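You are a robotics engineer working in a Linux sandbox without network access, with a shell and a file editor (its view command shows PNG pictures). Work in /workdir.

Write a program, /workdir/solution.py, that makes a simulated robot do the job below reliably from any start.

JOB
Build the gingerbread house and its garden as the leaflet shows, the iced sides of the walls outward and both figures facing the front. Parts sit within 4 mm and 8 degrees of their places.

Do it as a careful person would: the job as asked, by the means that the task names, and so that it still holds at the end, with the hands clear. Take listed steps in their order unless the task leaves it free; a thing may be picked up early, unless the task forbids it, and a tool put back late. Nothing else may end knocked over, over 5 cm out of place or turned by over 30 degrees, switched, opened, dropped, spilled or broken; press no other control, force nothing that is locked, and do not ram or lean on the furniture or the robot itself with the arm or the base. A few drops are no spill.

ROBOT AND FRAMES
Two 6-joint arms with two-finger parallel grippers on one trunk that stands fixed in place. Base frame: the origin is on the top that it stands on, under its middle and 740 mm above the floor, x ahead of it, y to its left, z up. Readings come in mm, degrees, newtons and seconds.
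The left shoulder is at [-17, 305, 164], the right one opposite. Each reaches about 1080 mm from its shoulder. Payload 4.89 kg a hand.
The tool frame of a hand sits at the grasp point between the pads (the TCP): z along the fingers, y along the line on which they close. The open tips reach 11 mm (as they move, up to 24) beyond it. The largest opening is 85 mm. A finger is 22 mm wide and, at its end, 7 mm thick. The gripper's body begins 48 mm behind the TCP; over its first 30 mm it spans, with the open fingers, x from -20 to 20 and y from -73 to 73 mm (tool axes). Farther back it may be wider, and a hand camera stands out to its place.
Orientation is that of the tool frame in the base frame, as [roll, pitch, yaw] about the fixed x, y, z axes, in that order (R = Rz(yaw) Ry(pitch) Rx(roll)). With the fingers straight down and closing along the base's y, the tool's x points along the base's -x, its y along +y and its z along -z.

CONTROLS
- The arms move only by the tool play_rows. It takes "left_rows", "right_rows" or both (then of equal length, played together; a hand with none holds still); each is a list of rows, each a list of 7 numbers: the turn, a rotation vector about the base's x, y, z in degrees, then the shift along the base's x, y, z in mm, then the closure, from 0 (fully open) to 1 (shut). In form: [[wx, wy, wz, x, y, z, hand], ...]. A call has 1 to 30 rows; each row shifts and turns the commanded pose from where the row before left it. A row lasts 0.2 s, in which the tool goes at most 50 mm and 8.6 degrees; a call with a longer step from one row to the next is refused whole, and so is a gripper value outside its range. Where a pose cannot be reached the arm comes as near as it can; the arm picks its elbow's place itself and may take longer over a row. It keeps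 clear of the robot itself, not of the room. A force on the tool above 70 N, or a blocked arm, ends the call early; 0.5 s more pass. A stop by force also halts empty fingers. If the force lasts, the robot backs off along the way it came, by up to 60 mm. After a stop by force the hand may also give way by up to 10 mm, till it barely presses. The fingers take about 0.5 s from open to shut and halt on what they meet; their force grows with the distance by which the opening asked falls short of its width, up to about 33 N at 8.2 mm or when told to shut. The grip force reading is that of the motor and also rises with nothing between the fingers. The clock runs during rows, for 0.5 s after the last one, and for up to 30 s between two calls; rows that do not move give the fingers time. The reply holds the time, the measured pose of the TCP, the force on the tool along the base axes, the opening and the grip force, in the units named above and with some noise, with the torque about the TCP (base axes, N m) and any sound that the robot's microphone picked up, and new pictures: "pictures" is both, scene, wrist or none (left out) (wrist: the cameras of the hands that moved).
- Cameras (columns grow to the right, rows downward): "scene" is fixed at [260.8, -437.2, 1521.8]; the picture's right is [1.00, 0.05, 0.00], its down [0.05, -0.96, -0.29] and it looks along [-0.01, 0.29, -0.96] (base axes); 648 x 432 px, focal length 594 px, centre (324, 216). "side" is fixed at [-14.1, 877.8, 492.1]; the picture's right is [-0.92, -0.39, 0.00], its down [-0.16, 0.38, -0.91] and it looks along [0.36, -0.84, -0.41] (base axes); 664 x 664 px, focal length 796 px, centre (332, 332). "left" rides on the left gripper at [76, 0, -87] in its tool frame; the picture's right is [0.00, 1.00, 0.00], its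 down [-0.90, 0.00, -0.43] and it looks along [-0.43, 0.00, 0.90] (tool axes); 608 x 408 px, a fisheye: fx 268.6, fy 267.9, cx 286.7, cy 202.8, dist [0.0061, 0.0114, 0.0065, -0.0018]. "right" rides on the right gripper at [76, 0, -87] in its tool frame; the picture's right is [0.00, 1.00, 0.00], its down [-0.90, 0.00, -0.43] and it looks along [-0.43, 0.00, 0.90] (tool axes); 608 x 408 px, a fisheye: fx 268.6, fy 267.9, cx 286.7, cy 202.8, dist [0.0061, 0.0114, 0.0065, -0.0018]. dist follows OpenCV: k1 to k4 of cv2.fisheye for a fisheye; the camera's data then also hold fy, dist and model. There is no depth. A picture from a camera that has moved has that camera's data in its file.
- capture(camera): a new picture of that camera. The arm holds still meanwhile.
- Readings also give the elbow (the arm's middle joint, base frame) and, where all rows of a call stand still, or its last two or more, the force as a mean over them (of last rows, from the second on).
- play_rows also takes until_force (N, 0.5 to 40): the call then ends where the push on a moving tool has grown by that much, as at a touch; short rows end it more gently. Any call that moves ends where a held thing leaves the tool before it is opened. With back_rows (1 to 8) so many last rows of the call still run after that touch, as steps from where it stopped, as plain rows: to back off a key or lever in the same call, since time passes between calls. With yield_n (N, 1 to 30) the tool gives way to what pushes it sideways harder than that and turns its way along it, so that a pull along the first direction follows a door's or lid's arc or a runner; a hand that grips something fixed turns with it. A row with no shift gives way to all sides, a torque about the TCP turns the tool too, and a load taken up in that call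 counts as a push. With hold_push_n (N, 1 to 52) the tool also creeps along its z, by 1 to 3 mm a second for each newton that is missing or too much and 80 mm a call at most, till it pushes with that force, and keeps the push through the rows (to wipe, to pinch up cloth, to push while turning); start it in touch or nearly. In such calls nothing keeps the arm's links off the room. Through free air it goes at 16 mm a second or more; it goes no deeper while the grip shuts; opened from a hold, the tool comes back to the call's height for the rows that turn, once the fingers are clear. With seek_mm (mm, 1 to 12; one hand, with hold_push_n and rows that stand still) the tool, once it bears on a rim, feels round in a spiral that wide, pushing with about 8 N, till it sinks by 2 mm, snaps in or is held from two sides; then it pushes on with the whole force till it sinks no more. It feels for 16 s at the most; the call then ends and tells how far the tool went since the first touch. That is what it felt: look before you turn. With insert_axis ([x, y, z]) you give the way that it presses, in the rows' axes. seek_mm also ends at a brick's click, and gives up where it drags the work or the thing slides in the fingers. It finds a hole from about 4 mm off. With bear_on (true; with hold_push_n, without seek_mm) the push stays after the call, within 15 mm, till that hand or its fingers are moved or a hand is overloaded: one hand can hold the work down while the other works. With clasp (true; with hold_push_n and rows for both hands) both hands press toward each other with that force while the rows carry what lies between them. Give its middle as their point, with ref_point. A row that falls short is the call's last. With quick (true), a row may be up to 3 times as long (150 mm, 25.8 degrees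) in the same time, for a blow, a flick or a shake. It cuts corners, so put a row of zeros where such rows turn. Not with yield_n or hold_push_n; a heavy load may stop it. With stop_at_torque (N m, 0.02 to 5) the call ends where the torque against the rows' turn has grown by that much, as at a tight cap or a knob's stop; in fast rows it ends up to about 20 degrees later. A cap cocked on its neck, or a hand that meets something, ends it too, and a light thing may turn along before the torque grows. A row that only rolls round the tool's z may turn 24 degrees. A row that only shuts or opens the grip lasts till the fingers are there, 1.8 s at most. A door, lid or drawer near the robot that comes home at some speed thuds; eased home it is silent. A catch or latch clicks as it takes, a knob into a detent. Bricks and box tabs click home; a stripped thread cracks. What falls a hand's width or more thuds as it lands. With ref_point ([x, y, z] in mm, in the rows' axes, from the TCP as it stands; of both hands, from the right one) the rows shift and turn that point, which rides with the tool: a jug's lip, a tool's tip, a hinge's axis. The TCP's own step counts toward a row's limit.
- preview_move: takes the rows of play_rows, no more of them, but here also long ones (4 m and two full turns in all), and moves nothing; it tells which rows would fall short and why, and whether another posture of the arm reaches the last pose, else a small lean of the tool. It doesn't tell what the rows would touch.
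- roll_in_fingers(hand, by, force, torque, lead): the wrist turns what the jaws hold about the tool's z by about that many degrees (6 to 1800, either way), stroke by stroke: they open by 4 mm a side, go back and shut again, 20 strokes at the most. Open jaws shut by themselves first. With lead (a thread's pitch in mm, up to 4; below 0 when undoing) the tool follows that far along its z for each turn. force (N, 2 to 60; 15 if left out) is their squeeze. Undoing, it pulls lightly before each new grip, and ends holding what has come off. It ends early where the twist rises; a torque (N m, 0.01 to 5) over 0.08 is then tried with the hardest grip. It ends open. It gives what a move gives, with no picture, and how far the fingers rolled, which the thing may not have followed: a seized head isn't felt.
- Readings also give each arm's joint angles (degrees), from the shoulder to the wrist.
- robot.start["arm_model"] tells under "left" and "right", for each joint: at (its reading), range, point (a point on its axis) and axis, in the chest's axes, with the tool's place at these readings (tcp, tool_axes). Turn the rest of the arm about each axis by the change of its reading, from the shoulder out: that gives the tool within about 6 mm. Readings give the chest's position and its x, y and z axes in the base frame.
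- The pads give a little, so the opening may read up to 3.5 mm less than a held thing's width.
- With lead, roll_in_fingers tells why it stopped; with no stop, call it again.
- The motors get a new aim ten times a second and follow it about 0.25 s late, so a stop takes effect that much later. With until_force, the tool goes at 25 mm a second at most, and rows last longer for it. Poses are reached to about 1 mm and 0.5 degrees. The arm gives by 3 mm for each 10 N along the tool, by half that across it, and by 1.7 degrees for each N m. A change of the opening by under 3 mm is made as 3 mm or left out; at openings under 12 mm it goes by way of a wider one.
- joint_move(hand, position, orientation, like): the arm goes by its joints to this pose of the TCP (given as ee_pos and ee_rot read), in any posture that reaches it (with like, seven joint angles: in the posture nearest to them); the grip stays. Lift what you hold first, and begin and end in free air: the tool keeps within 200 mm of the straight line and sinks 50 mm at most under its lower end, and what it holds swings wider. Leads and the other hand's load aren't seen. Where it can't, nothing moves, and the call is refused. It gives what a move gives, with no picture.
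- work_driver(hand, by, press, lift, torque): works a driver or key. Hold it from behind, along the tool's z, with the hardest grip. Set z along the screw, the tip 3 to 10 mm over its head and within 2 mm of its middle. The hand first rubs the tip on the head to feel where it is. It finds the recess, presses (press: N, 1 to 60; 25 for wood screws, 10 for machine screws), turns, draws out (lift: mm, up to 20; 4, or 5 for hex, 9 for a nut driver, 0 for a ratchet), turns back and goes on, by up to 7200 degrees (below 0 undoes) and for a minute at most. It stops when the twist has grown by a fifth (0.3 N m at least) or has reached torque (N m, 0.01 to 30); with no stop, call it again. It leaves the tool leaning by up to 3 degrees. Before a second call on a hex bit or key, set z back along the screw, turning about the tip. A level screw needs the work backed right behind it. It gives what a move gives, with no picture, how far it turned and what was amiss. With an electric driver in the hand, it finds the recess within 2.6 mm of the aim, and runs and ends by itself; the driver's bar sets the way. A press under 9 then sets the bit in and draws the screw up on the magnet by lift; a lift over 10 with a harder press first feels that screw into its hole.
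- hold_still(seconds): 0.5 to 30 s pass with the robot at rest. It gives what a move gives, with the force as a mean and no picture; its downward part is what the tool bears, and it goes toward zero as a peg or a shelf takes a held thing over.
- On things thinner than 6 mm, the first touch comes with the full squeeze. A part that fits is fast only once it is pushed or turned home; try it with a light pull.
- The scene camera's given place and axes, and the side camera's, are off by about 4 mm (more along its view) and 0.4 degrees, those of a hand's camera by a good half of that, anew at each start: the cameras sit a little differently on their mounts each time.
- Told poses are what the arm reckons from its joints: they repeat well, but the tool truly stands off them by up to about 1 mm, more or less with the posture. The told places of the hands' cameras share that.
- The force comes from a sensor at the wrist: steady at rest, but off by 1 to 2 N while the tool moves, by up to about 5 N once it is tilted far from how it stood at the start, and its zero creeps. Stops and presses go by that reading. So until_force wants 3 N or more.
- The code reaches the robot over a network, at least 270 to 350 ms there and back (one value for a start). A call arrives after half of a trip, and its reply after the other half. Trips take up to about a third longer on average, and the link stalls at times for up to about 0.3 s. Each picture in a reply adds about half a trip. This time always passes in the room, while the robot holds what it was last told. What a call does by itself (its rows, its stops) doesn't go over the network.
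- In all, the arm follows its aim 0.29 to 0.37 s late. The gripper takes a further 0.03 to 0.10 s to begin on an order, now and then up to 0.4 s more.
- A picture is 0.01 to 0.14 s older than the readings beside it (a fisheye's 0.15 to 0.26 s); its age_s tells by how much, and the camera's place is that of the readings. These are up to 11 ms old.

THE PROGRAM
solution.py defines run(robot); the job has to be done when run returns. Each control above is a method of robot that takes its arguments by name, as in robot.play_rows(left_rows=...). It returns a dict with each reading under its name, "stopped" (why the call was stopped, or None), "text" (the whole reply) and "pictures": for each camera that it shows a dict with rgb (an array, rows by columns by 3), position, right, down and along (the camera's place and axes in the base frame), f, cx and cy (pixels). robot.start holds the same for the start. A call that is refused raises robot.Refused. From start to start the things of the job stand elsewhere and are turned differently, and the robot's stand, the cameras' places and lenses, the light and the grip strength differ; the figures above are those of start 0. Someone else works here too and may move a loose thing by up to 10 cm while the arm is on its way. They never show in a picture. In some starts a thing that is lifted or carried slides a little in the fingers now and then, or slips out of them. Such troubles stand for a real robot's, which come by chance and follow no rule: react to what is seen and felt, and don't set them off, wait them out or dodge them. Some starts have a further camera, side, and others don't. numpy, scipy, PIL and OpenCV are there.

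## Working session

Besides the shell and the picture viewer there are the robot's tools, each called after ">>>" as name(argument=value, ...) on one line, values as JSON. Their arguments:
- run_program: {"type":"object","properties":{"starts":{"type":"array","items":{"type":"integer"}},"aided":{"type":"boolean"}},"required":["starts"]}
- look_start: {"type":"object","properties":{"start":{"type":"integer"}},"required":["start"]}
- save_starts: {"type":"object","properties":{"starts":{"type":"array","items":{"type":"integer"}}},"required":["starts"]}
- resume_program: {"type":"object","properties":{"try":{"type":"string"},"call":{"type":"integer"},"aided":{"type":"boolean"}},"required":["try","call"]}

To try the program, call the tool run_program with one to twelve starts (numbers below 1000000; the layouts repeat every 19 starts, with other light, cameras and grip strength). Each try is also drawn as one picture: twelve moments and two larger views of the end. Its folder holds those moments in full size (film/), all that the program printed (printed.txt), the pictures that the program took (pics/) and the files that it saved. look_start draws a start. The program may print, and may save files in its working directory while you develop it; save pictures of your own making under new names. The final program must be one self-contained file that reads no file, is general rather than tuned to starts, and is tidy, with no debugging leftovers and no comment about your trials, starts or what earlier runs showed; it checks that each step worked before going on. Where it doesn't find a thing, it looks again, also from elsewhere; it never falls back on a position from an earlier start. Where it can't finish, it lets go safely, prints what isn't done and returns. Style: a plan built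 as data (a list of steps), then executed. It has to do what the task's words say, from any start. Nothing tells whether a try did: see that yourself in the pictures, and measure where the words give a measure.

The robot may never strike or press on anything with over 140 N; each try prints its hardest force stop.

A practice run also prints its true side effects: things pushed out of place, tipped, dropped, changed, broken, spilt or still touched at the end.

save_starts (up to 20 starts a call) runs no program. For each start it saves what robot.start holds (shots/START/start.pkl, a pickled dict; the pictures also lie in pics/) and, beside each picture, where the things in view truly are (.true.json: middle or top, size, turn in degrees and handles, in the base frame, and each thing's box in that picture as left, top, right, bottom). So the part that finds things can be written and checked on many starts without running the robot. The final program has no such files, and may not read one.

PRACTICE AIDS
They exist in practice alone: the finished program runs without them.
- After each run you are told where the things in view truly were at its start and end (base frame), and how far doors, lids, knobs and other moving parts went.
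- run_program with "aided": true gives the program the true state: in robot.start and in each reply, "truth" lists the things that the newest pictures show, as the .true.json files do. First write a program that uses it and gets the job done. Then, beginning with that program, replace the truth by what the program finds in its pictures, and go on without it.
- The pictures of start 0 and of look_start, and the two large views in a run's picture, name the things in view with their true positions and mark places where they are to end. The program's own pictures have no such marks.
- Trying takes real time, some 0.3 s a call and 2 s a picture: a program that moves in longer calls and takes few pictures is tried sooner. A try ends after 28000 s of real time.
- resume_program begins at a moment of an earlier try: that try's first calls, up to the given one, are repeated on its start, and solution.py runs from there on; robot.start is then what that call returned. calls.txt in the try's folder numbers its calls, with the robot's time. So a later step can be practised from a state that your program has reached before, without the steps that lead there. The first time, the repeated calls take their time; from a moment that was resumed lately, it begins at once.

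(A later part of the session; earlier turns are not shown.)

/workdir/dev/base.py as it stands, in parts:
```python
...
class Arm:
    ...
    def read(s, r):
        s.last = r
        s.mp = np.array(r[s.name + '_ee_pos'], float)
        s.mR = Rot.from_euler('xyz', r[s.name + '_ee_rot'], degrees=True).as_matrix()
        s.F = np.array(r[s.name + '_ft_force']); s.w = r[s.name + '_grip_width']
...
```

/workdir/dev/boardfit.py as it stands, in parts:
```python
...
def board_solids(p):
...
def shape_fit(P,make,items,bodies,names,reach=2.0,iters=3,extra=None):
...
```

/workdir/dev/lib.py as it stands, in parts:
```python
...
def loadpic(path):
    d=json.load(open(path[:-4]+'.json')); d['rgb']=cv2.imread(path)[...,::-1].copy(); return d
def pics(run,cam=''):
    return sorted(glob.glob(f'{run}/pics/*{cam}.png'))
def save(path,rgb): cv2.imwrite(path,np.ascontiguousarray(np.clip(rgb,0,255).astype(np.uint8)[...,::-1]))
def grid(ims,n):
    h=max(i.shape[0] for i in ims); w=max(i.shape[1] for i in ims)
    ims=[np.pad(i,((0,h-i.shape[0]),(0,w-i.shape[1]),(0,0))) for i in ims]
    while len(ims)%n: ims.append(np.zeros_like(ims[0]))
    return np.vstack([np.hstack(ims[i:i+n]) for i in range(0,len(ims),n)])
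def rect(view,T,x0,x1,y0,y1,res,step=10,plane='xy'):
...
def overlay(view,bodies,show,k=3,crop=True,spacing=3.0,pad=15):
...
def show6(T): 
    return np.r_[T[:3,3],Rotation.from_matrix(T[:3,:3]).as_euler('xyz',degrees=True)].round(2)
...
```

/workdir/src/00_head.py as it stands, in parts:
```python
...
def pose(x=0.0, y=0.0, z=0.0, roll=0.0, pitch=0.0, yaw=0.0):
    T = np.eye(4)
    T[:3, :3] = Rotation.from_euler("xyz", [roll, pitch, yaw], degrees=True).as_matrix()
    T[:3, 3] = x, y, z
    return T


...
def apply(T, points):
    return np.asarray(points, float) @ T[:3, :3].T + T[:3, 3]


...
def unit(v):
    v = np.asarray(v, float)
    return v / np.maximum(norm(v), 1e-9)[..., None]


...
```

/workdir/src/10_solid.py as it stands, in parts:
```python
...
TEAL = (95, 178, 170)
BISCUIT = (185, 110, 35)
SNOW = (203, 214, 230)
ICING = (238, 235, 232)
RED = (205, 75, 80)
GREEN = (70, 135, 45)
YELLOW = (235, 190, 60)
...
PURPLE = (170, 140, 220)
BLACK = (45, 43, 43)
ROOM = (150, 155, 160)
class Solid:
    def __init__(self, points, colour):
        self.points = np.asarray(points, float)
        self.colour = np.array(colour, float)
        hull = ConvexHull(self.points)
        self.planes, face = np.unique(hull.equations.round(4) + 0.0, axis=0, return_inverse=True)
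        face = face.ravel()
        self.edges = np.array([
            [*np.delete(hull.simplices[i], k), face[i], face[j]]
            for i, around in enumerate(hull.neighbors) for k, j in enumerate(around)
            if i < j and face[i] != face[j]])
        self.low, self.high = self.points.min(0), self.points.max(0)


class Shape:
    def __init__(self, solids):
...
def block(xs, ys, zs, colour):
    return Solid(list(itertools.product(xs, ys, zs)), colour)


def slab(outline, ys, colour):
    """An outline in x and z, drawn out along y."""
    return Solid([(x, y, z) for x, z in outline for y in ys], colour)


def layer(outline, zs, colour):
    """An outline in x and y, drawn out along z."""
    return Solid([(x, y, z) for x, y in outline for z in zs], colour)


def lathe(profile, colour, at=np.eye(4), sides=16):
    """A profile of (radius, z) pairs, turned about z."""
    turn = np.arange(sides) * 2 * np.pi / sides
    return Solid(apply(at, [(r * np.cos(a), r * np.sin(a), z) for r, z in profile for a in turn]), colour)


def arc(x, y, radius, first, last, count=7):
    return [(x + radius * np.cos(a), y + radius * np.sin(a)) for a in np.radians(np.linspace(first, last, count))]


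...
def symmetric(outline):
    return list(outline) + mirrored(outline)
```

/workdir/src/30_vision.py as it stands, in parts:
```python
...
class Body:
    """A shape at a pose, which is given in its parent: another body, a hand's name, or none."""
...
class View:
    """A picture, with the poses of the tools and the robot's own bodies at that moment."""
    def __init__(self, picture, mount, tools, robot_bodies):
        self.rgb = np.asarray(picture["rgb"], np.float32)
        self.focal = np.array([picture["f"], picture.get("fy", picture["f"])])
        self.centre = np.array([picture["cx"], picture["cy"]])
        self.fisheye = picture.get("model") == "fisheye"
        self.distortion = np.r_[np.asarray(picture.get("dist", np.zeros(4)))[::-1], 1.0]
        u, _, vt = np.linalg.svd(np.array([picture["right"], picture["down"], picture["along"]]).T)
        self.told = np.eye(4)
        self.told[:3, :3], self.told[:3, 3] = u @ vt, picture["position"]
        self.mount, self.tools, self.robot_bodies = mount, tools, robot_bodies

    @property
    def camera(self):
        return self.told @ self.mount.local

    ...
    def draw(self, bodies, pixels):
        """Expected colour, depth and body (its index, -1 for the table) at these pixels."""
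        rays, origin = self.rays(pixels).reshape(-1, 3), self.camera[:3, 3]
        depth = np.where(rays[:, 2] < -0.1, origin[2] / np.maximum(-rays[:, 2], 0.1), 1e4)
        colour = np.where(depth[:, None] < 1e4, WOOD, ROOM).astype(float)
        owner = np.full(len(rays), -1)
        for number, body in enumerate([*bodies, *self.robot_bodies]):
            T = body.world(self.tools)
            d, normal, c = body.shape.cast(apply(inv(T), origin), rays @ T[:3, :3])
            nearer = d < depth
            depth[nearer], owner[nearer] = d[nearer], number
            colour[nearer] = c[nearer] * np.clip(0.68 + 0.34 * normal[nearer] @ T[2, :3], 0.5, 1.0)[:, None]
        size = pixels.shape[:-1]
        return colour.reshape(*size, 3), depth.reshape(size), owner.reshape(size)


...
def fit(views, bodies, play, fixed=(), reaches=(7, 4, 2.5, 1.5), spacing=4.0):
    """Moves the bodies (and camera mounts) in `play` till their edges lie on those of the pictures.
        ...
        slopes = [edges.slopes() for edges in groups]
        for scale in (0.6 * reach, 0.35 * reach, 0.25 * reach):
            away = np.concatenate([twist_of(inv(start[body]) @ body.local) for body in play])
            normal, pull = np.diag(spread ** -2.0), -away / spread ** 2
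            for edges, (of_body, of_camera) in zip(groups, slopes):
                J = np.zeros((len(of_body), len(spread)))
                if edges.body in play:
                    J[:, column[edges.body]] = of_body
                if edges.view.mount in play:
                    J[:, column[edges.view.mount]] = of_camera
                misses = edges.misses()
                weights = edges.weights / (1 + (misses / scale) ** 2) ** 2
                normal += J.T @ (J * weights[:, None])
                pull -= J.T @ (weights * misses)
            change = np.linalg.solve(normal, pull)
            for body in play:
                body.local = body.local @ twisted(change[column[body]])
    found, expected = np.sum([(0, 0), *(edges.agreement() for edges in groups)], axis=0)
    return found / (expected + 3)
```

View /workdir/tmp/a.png

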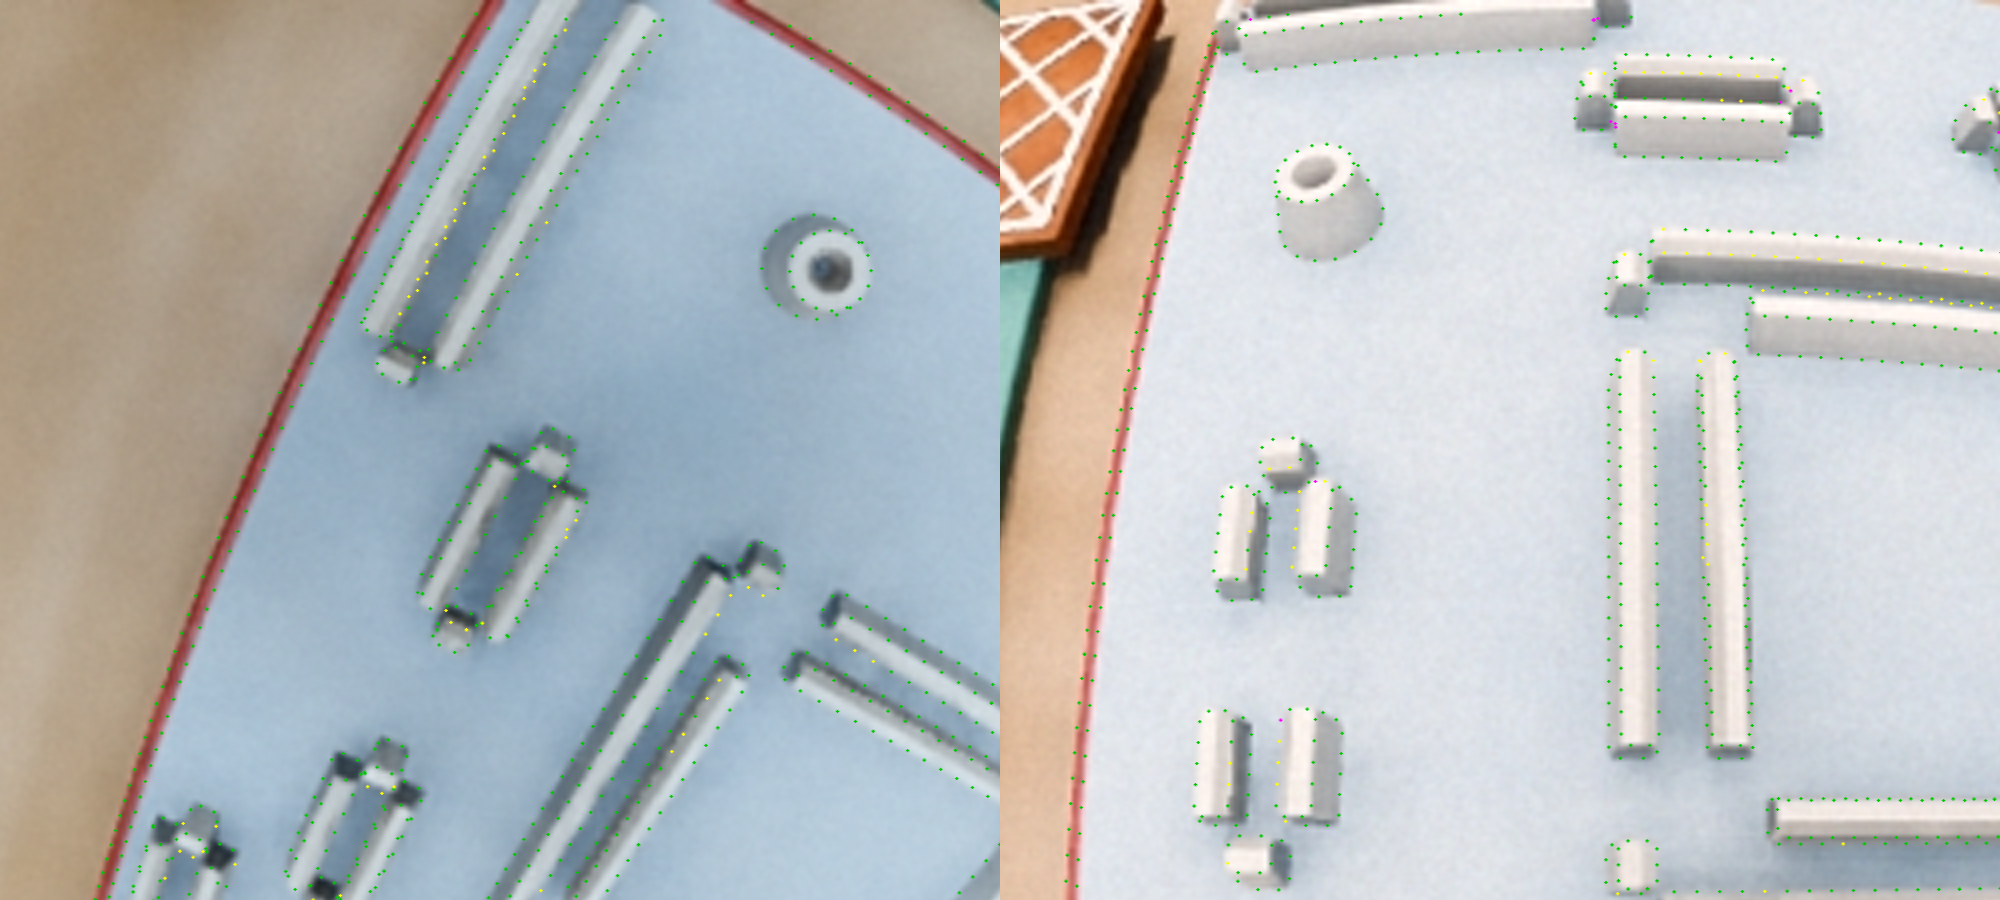

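```bash
cd /workdir; sed -i 's/np.clip(0.68 + 0.34 \* normal\[nearer\] @ T\[2, :3\], 0.5, 1.0)/np.clip(0.64 + 0.48 * normal[nearer] @ T[2, :3], 0.5, 1.0)/' src/30_vision.py; cat > dev/t3.py <<'EOF'
__name__='x'
exec(open('/workdir/dev/boardfit.py').read())
PB=pickle.load(open('tmp/PB.pkl','rb'))
PB.update(zt=12,zr=22,zl=26,hc=2,ci=2,zi=3.5,yf=-12.5,yb=84.5,xw=46.5,xt=108,yt=52,xm=-34,xn=40,ym=-58,xf=96,ye=-90,xl=108,yl=-34)
run='runs/003_start17'; log=json.load(open(run+'/log.json')); P=pics(run)[4:]
V=[View(loadpic(P[i]),Body('m',None,np.eye(4)),{},[]) for i in range(10)]
board=Body('board',Shape(board_solids(PB)),pose(305,150,0,yaw=-92))
V2=[View(loadpic(p),Body('m',None,np.eye(4)),{},[]) for p in pics('runs/002_start2','left')[13:19]]
board2=Body('board',board.shape,pose(255,100,0,yaw=-90))
items=[(v,board) for v in V]+[(v,board2) for v in V2]
for v,b in items:
    s=fit([v],[b],{v.mount:[5,5,5,1,1,1]},fixed=[b],reaches=(12,8,5,3,2))
names=[n for n in PB if n not in ('zl','xt','xl','ci')]
shape_fit(PB,board_solids,items,lambda v,b:[b],names,2.0,4,{v.mount:[3,3,3,1,1,1] for v,b in items})
print({k:round(float(v),2) for k,v in PB.items()})
M={h:Body(h,None,np.eye(4)) for h in ('left','right')}
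M['left'].local=V[1].mount.local; M['right'].local=V[7].mount.local
for i,v in enumerate(V): v.mount=M[log[i]['cam']]
ms=[3,3,3,.3,.3,.3]
print(fit(V,[board],{board:[1,1,0,0,0,1],M['left']:ms,M['right']:ms},reaches=(4,3,2.5,2)))
print(show6(board.local),[show6(m.local) for m in M.values()])
pickle.dump((PB,board.local,{h:m.local for h,m in M.items()}),open('tmp/cal17.pkl','wb'))
v=lambda i:View(loadpic(P[i]),M[log[i]['cam']],{},[])
T=pose(305,-135,0,yaw=-90)
save('tmp/a.png',grid([rect(v(34),T@pose(z=8),-125,125,-125,125,0.27),rect(v(62),T@pose(z=8),-125,125,-125,125,0.27),rect(v(27),T@pose(z=16),-125,125,-125,125,0.27),rect(v(48),T@pose(z=16),-125,125,-125,125,0.27)],2))
EOF
python3 dev/t3.py
```

```text
it 0 40274 0.92 0.16
it 1 40215 0.92 0.157
it 2 40231 0.92 0.156
it 3 40230 0.92 0.156
{'W': 144.64, 'D': 109.77, 'zt': 12.45, 'zr': 22.03, 'g': 3.77, 'w': 6.93, 'ci': 2.0, 'co': 1.72, 'hc': 1.88, 'yf': -12.6, 'yb': 84.46, 'xw': 46.5, 'lgo': 49.85, 'lgi': 33.86, 'yw0': 4.08, 'yw1': 67.72, 'xs': 50.67, 'xt': 108.0, 'yt': 51.91, 't0': 10.2, 't1': 25.87, 'ts': 28.68, 'xm': -33.98, 'lm': 15.88, 'sm': 16.64, 'xn': 40.03, 'ln': 15.83, 'sn': 16.62, 'ym': -58.1, 'xf': 96.0, 'ye': -90.08, 'lf': 35.91, 'sf': 36.63, 'xl': 108.0, 'yl': -34.09, 'zl': 26.0, 'r0': 9.98, 'r1': 7.14, 'rim': 4.02, 'rc': 12.03, 'st': 3.34, 'zi': 3.86}
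0.718083729961983
[305.59 150.09  -0.     0.    -0.   -92.96] [array([ 4.19, -2.22, -1.34, -0.78, -0.43,  0.57]), array([ 3.31,  0.59,  3.16, -0.17, -0.51,  1.13])]
```

View /workdir/tmp/a.png

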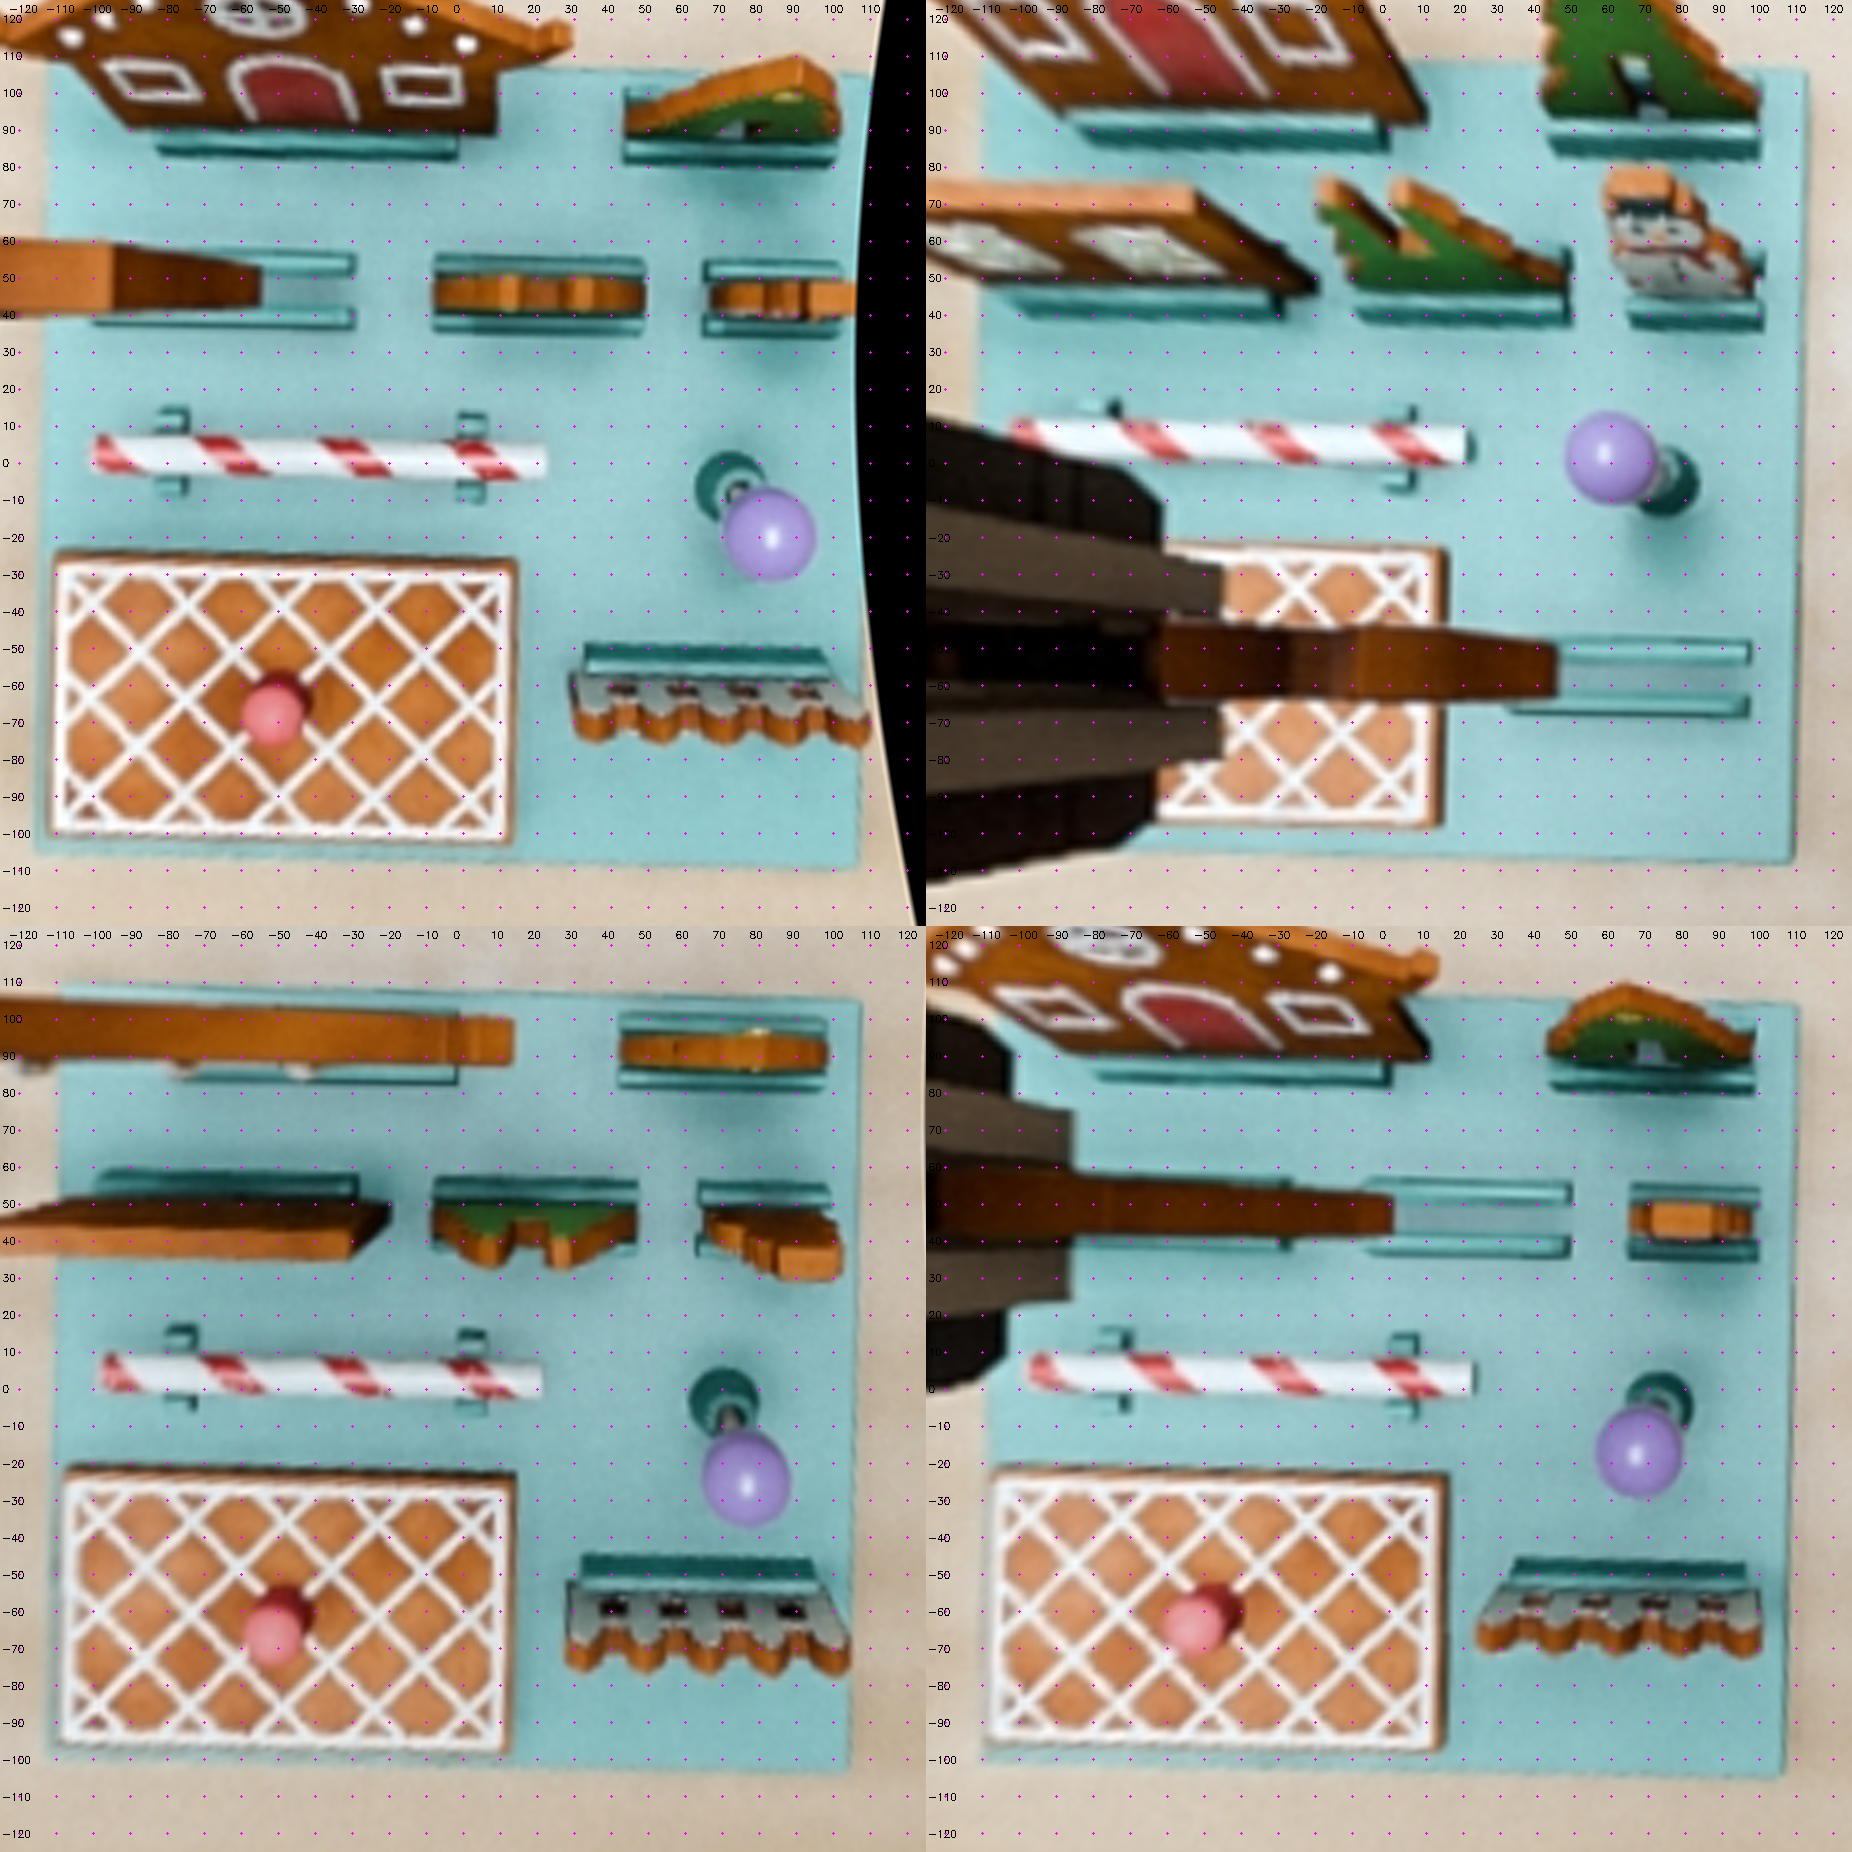

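```bash
cd /workdir; python3 - <<'EOF'
import re
s=open('src/30_vision.py').read()
s=s.replace("""        self.mount, self.tools, self.robot_bodies = mount, tools, robot_bodies
""","""        self.mount, self.tools, self.robot_bodies = mount, tools, robot_bodies
        self.slop = Body("slop", None, np.eye(4))
""")
s=s.replace("return self.told @ self.mount.local","return self.told @ self.mount.local @ self.slop.local")
s=s.replace("""                if edges.view.mount in play:
                    J[:, column[edges.view.mount]] = of_camera
""","""                for link in (edges.view.mount, edges.view.slop):
                    if link in play:
                        J[:, column[link]] = of_camera
""")
open('src/30_vision.py','w').write(s)
EOF
cat > dev/t4.py <<'EOF'
__name__='x'
exec(open('/workdir/dev/boardfit.py').read())
PB,_,_=pickle.load(open('tmp/cal17.pkl','rb'))
run='runs/003_start17'; log=json.load(open(run+'/log.json')); P=pics(run)[4:]
M={h:Body(h,None,np.eye(4)) for h in ('left','right')}
V=[View(loadpic(P[i]),M[log[i]['cam']],{},[]) for i in range(10)]
board=Body('board',Shape(board_solids(PB)),pose(305,150,0,yaw=-92))
ms=[3,3,3,.2,.2,.2]
print(fit(V,[board],{board:[3,3,0,0,0,3],M['left']:ms,M['right']:ms,**{v.slop:[.5,.5,.5,.15,.15,.15] for v in V}},reaches=(10,6,4,2.5,2),spacing=6))
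print(show6(board.local),[show6(m.local) for m in M.values()])
for v in V: print(show6(v.slop.local))
pickle.dump((PB,board.local,{h:m.local for h,m in M.items()}),open('tmp/cal17.pkl','wb'))
v=lambda i:View(loadpic(P[i]),M[log[i]['cam']],{},[])
def tool(i):
    T=np.eye(4);T[:3,3]=log[i]['R'][0];T[:3,:3]=log[i]['R'][1];return T
def g(im): return (255*(im/255.)**0.6).astype(np.uint8)
ims=[g(rect(v(i),tool(i)@pose(x=12)@pose(yaw=90),-90,90,-150,30,0.3,plane='xz')) for i in (10,14,17,20)]
ims+=[g(rect(v(i),tool(i)@pose(y=y),-70,110,-150,30,0.3,plane='xz')) for i,y in ((19,10),(11,10))]
save('tmp/a.png',grid(ims,3))
EOF
python3 dev/t4.py
```

```text
0.9010640673839416
[305.15 149.92  -0.    -0.    -0.   -91.94] [array([ 2.04, -0.08, -3.16, -0.21,  0.02, -0.11]), array([ 1.81,  0.41,  3.12, -0.18, -0.12,  0.15])]
[ 0.28  0.24 -0.12 -0.12  0.06 -0.  ]
[-0.43  0.33  0.07 -0.04 -0.11 -0.11]
[ 0.35 -0.14 -0.16  0.08  0.06  0.05]
[ 0.01  0.14  0.59 -0.14  0.03 -0.03]
[-0.15 -0.56 -0.47  0.1  -0.03  0.03]
[-0.21 -0.34 -0.41  0.05 -0.05  0.04]
[ 0.46 -0.13 -0.15 -0.01  0.05  0.01]
[-0.21  0.35  0.18  0.01 -0.09  0.03]
[-0.55  0.17  0.34 -0.04 -0.04 -0.01]
[ 0.57 -0.04  0.13 -0.1   0.06  0.01]
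```

View /workdir/tmp/a.png

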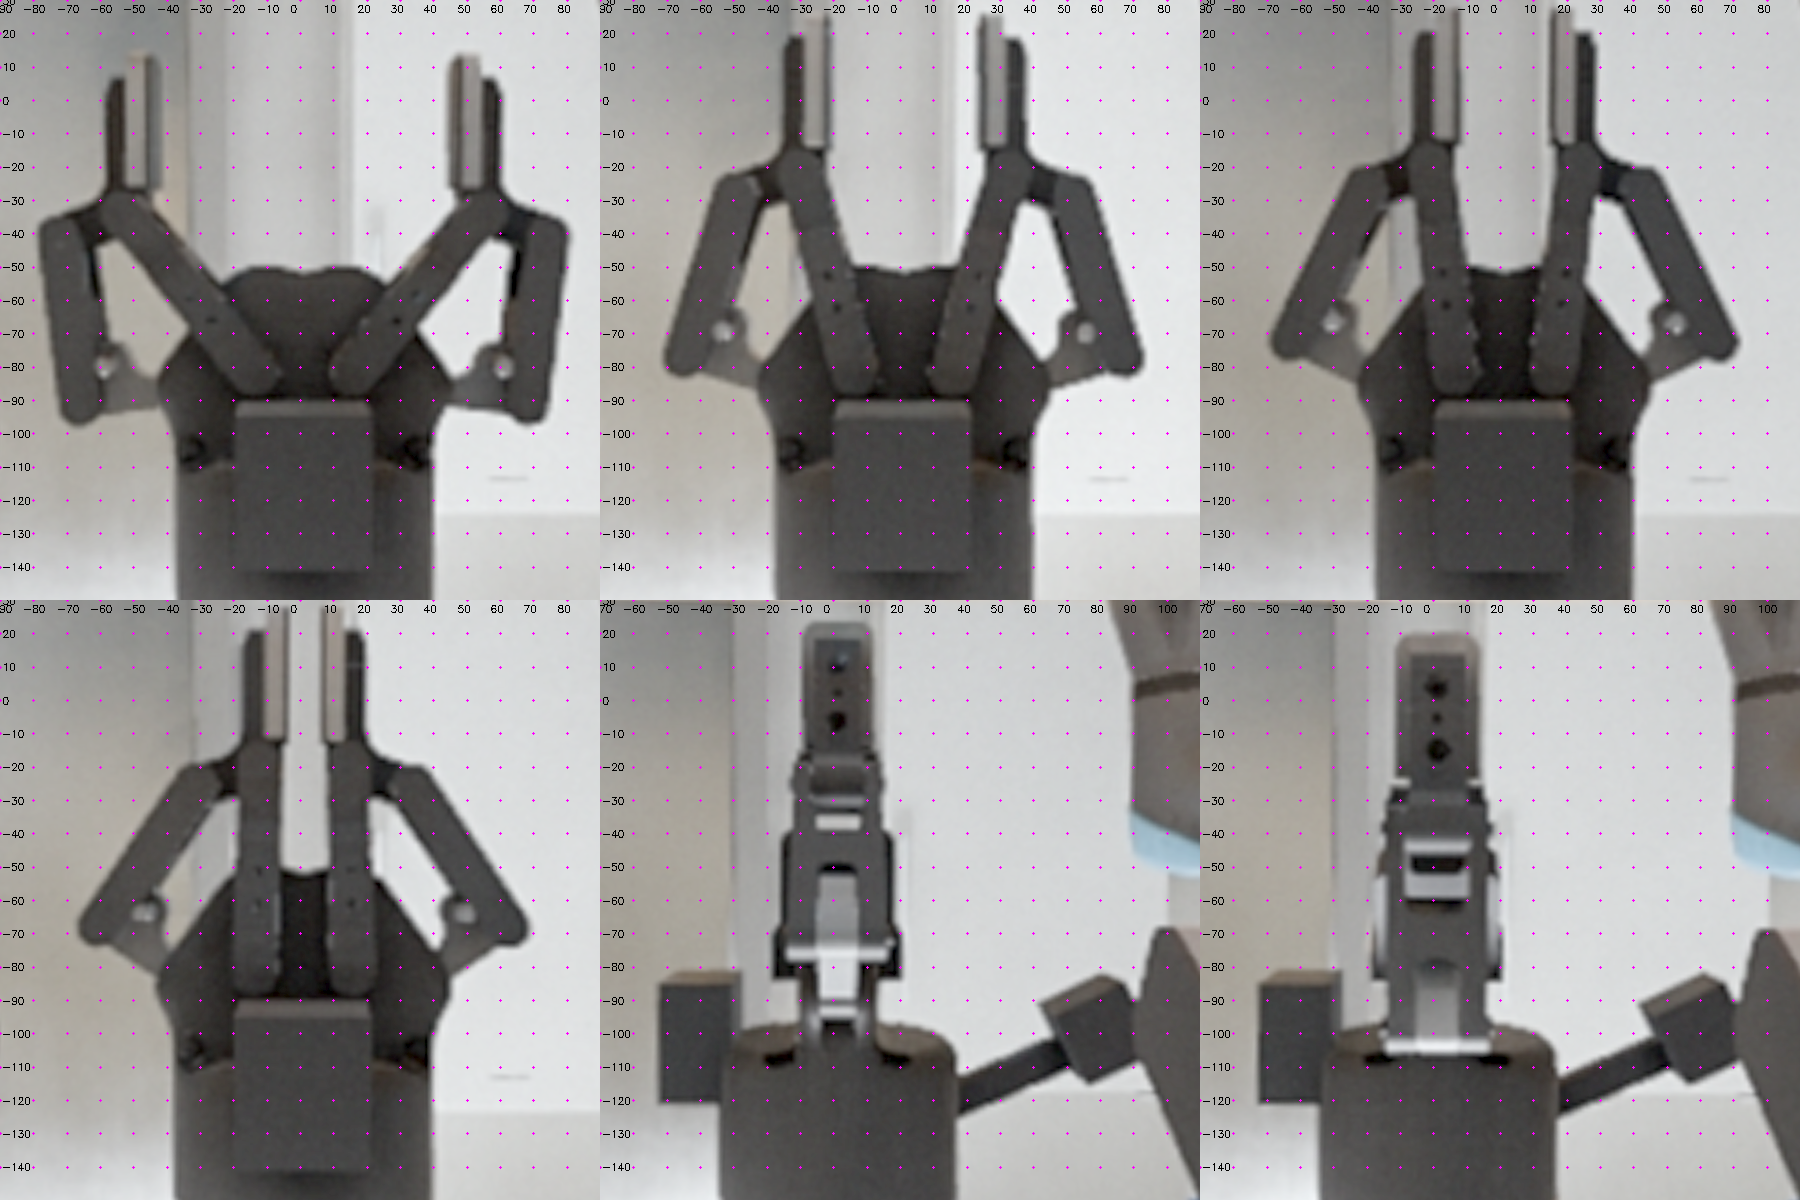

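```bash
cd /workdir; cat > src/20_kit.py <<'EOF'
# ----------------------------------------------------------------------------
# The kit. A flat part's frame lies at the middle of its foot, z up, its iced side toward -y
# ----------------------------------------------------------------------------

THICKNESS = 7.0
TRAY_TOP = 8.0
BOARD_TOP = 12.0
RAIL_TOP = 22.0
SOCKET_TOP = 26.0
BALL_RADIUS = 10.5
BALL_HEIGHT = 47.5
STICK_RADIUS = 5.0
ROOF_PITCH = 40.0
FRONT = (-3.8, -3.4)


def box(x0, x1, z0, z1):
    return [(x0, z0), (x1, z0), (x1, z1), (x0, z1)]


def both_sides(*outlines):
    return [*outlines, *map(mirrored, outlines)]


def inset(outline, by):
    points = np.array(outline, float)
    points = points[ConvexHull(points).vertices]
    normals = unit(np.roll(points, -1, 0) - points)[:, ::-1] * [1, -1]
    before = np.roll(normals, 1, 0)
    return points - by * (normals + before) / (1 + (normals * before).sum(1))[:, None]


def biscuit(outlines, coat=None, piping=()):
    """A flat part: its convex pieces, a coat of icing on both sides, and what is piped on its front."""
    solids = [slab(outline, (-THICKNESS / 2, THICKNESS / 2), BISCUIT) for outline in outlines]
    if coat:
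        solids += [slab(inset(outline, 0.9), (-3.7, 3.7), coat, hard=False) for outline in outlines]
    for level, (outline, colour) in enumerate(piping):
        solids.append(slab(outline, (FRONT[0] - 0.02 * level, FRONT[1]), colour, hard=False))
    return Shape(solids)


def gable_shape():
    door = [arc(0, 36, radius, 0, 180) + [(-radius, 12), (radius, 12)] for radius in (14.5, 11)]
    piping = [(door[0], ICING), (door[1], RED)]
    piping += [(outline, ICING) for outline in both_sides(box(22.5, 42, 23.5, 45))]
    piping += [(outline, BISCUIT) for outline in both_sides(box(25.5, 39, 26.5, 42))]
    pieces = [symmetric([(50, 0), (50, 62), (0, 104)]),
              *both_sides([(49, 41.5), (59.8, 47.6), (63, 51.3), (49, 62.9)],
                          [(59.8, 47.6), (66.3, 55.2), (61.9, 58.9), (55.4, 51.3)])]
    return biscuit(pieces, piping=piping)


def wall_shape():
    piping = [(outline, ICING) for outline in both_sides(box(8.3, 31.7, 20.3, 45.7))]
    piping += [(outline, YELLOW) for outline in both_sides(box(11.3, 28.7, 23.3, 42.7))]
    return biscuit([box(-44, 44, 0, 56)], piping=piping)


def forked_shape():
    return biscuit([symmetric([(28, 0), (28, 12), (14.6, 32.6)]),
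                    *both_sides([(4.1, 29.6), (21.4, 29.6), (10.6, 50), (4.1, 50)],
                                [(4.1, 48), (15.4, 48), (8.8, 60), (6, 60), (4.1, 57)])], GREEN)


def pointed_shape():
    return biscuit([symmetric([(15.4, 48), (0, 76)]), box(-9, 9, 33.4, 51),
                    *both_sides([(6, 0), (28, 0), (28, 12), (14.6, 32.6), (4.1, 32.6), (4.1, 3)],
                                [(4.1, 29.6), (21.4, 29.6), (10.6, 50), (4.1, 50)])], GREEN)


def fence_shape():
    pickets = [[(x - 4.5, 0), (x + 4.5, 0), (x + 4.5, 31), (x, 36), (x - 4.5, 31)] for x in np.arange(-2, 3) * 15.75]
    return biscuit([box(-36, 36, 0, 11), box(-36, 36, 21, 26), *pickets], ICING)


def snowman_shape():
    rounds = [box(-16, 16, 0, 12), arc(0, 23, 16, 0, 340, 18), arc(0, 45, 11.3, 0, 330, 12)]
    hat = [box(-11.5, 11.5, 53.5, 57.5), box(-8, 8, 55, 66)]
    piping = [(inset(outline, 0.9), ICING) for outline in rounds] + [(inset(outline, 0.9), BLACK) for outline in hat]
    return biscuit(rounds + hat, piping=piping + [(box(-9.5, 9.5, 35, 39), RED)])


def man_shape():
    return biscuit([box(-16, 16, 0, 12), symmetric([(15, 12), (9, 30), (9, 46)]), arc(0, 54, 10, 0, 330, 12),
                    symmetric([(20, 35), (21.5, 39), (20, 44), (5, 45)])])


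def roof_shape():
    solids = [block((-62, 62), (-37.5, 37.5), (0, THICKNESS), BISCUIT),
              lathe([(8.5, THICKNESS), (8.5, 19), (7.3, 21.7), (4.5, 23)], RED)]
    strips = [box(-60.7, 60.7, s * 33.4, s * 36.2) for s in (-1, 1)]
    strips += [box(s * 57.9, s * 60.7, -35, 35) for s in (-1, 1)]
    for slope, offset in itertools.product((-1, 1), np.arange(-3, 4) * 26.0):
        ends = max(-59, offset - 34.5), min(59, offset + 34.5)
        strips.append([(x + d, slope * (x - d - offset)) for x in ends for d in (-0.9, 0.9)])
    return Shape(solids + [layer(strip, (THICKNESS - 0.1, THICKNESS + 0.4), ICING, hard=False) for strip in strips])


def stick_shape():
    return Shape([lathe([(STICK_RADIUS, -60), (STICK_RADIUS, 60)], ICING, pose(pitch=90))])


def lollipop_shape(colour):
    """Its frame lies at the middle of the ball, with the stick along -z."""
    return Shape([lathe(arc(0, 0, BALL_RADIUS + 0.1, -80, 80, 9), colour),
                  lathe([(2.3, -BALL_HEIGHT), (2.3, -9)], ICING, sides=12)])


def rail(at, span, clear, foot, top, colour):
    """A rail along x, `clear` away from the axis on its +y side, with a lead-in at its top."""
    profile = [(0, foot), (0, top - 2), (2, top), (5.2, top), (7, foot)]
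    return Solid(apply(at, [(x, clear + y, z) for y, z in profile for x in span]), colour)


def groove(at, span, clear, foot, top, colour):
    return [rail(at, span, clear, foot, top, colour),
            rail(at @ pose(yaw=180), [-x for x in span], clear, foot, top, colour)]


def board_shape():
    """Its frame lies under its middle, with x to the right and the front toward -y."""
    icing = BOARD_TOP, RAIL_TOP, ICING

    def stops(at, half):
        return groove(at @ pose(yaw=90), (-3.4, 3.4), half + 0.7, *icing)

    corners = [arc(x * 129, y * 94, 12, a, a + 90, 5) for x, y, a in ((1, 1, 0), (-1, 1, 90), (-1, -1, 180), (1, -1, 270))]
    solids = [block((-145, 145), (-110, 110), (0, 8.6), RED), layer(sum(corners, []), (8, BOARD_TOP + 0.3), SNOW)]
    for at in (pose(0, -12.5), pose(0, 84.5, yaw=180)):
        solids += [rail(at, (-34, 34), 3.8, *icing), rail(at @ pose(yaw=180), (-50, 50), 3.8, *icing), *stops(at, 50)]
    for at, half in ((pose(-34, -58), 16), (pose(40, -58), 16), (pose(-96, -90), 36), (pose(96, -90), 36)):
        solids += groove(at, (-half, half), 3.8, *icing) + stops(at, half)
    for side in (-1, 1):
        tree = pose(side * 108, 52, yaw=90)
        solids += groove(pose(side * 46.5, 36, yaw=90), (-32, 32), 3.8, *icing) + stops(tree, 28)
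        solids += groove(tree, (10.2, 26), 3.8, *icing) + groove(tree, (-26, -10.2), 3.8, *icing)
        solids.append(lathe([(10, BOARD_TOP), (7.1, SOCKET_TOP)], ICING, pose(side * 108, -34)))
    return Shape(solids)


# Middle and half length of the right tray's racks; the left tray is its mirror image.
RACKS = {"gable": (-42, 92, 40), "wall": (-64, 46, 36), "forked": (20, 46, 28), "pointed": (70, 92, 28),
         "figure": (82, 46, 18), "fence": (66, -58, 32)}
CRADLE = (-38, 4)
HOLDER = (74, -6)


def tray_shape(side):
    solids = [block((-110, 110), (-106, 106), (0, TRAY_TOP), TEAL),
              lathe([(9.5, TRAY_TOP), (6.5, 19)], TEAL, pose(side * HOLDER[0], HOLDER[1]))]
    for x, y, half in RACKS.values():
        solids += groove(pose(side * x, y), (-half, half), 4.2, TRAY_TOP, 16, TEAL)
    for along in (-40, 40) if side > 0 else ():
        solids += groove(pose(CRADLE[0] + along, CRADLE[1]), (-4, 4), 5.2, TRAY_TOP, 16, TEAL)
    return Shape(solids)


def leaflet_shape():
    """The leaflet on its stand. Its frame lies at the middle of its lower edge."""
    return Shape([Solid([(x, y + back, z) for x in (-215, 215) for y, z in ((0, 0), (158, 262)) for back in (0, 4)], ICING),
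                  Solid([(x, y, z) for x in (-190, 190) for y, z in ((10, 0), (130, 195), (190, 0))], ROOM)])


EOF
python3 - <<'EOF'
s=open('/workdir/src/10_solid.py').read()
s=s.replace("""    def __init__(self, points, colour):
        self.points = np.asarray(points, float)
        self.colour = np.array(colour, float)
""","""    def __init__(self, points, colour, hard=True):
        self.points, self.colour, self.hard = np.asarray(points, float), colour, hard
""")
s=s.replace("def slab(outline, ys, colour):","def slab(outline, ys, colour, hard=True):").replace("for y in ys], colour)","for y in ys], colour, hard)")
s=s.replace("def layer(outline, zs, colour):","def layer(outline, zs, colour, hard=True):").replace("for z in zs], colour)","for z in zs], colour, hard)")
open('/workdir/src/10_solid.py','w').write(s)
EOF
cat > dev/t5.py <<'EOF'
exec(open('/workdir/dev/lib.py').read())
_,B,MM=pickle.load(open('tmp/cal17.pkl','rb'))
run='runs/003_start17'; log=json.load(open(run+'/log.json')); P=pics(run)[4:]
M={h:Body(h,None,MM[h]) for h in MM}
def tool(i):
    T=np.eye(4);T[:3,3]=log[i]['R'][0];T[:3,:3]=log[i]['R'][1];return T
v=lambda i:View(loadpic(P[i]),M[log[i]['cam']],{'right':tool(i)},[])
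SH=dict(gable=gable_shape(),wall=wall_shape(),pointed=pointed_shape(),forked=forked_shape(),figure=snowman_shape(),fence=fence_shape())
ims=[]
for (n,sh),i in zip(SH.items(),(28,35,42,49,56,63)):
    top=sh.high[2]+(-6 if n in('gable','pointed') else 4)
    b=Body(n,sh,inv(pose(0,0,top)@FINGERS_DOWN@pose(yaw=180)),'right')
    V=[v(i),v(i+1)]
    s=fit(V,[b],{b:[3,3,3,2,3,2],**{x.slop:[.5,.5,.5,.15,.15,.15] for x in V}})
    print(n,round(s,2),show6(inv(b.local)))
    ims.append(overlay(V[0],[b],[b],5,pad=8))
save('tmp/a.png',grid(ims,3))
tray=Body('tray',tray_shape(1),pose(305,-135,0,yaw=-90))
parts=[Body(n,sh,pose(*RACKS[n][:2],8),tray) for n,sh in SH.items()]
roof=Body('roof',roof_shape(),pose(-46,-62,8),tray); stick=Body('stick',stick_shape(),pose(*CRADLE,14),tray); lol=Body('l',lollipop_shape(PURPLE),pose(*HOLDER,8+47.5),tray)
A=[tray,*parts,roof,stick,lol]
V=[v(i) for i in (12,15,25,26)]
t=time.time()
print(fit(V,A,{tray:[3,3,0,0,0,2],**{x.slop:[.5,.5,.5,.15,.15,.15] for x in V}},fixed=parts),show6(tray.local),time.time()-t)
for b,pl in [(p,[3,1,0,5,0,1]) for p in parts]+[(roof,[3,3,1,0,0,3]),(stick,[3,3,3,0,1,2]),(lol,[3,3,3,5,5,0])]:
    t=time.time(); print(b.name,round(fit(V,A,{b:pl}),2),show6(b.local),round(time.time()-t,2))
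save('tmp/b.png',grid([overlay(V[i],A,A,4,spacing=4) for i in (0,3)],2))
EOF
python3 dev/t5.py
```

```text
gable 0.74 [ -1.73   0.74  97.49 178.96   0.23  -1.36]
wall 0.66 [ -1.44  -1.54  59.56 179.78   0.31  -0.83]
pointed 0.56 [ -1.84   0.21  72.49 179.45   0.05  -1.41]
forked 0.48 [ -2.33  -0.77  62.95 179.4    0.07  -1.35]
figure 0.33 [  -1.22   -0.18   69.76 -179.82   -0.43    0.07]
fence 0.24 [ -1.39  -0.3   39.54 179.84  -0.1    0.09]
0.5012508547277342 [ 306.91 -132.7     0.     -0.     -0.    -90.46] 1.263970136642456
gable 0.72 [-42.04  91.75   8.     0.54  -0.     0.6 ] 0.17
wall 0.67 [-63.8   46.23   8.     1.14  -0.01   0.54] 0.09
pointed 0.84 [70.13 92.07  8.    0.38 -0.    0.4 ] 0.09
forked 0.74 [20.35 46.14  8.    0.49 -0.    0.71] 0.14
figure 0.64 [82.25 46.    8.    0.03  0.    0.  ] 0.13
fence 0.67 [ 66.74 -59.27   8.    -1.72  -0.    -0.18] 0.35
roof 0.59 [-45.42 -63.43   6.92   0.    -0.     0.55] 0.89
stick 0.87 [-36.53   1.31  13.29  -0.    -0.41   0.42] 0.07
l 0.77 [72.49 -7.34 56.1   1.59 -0.46 -0.01] 0.05
```

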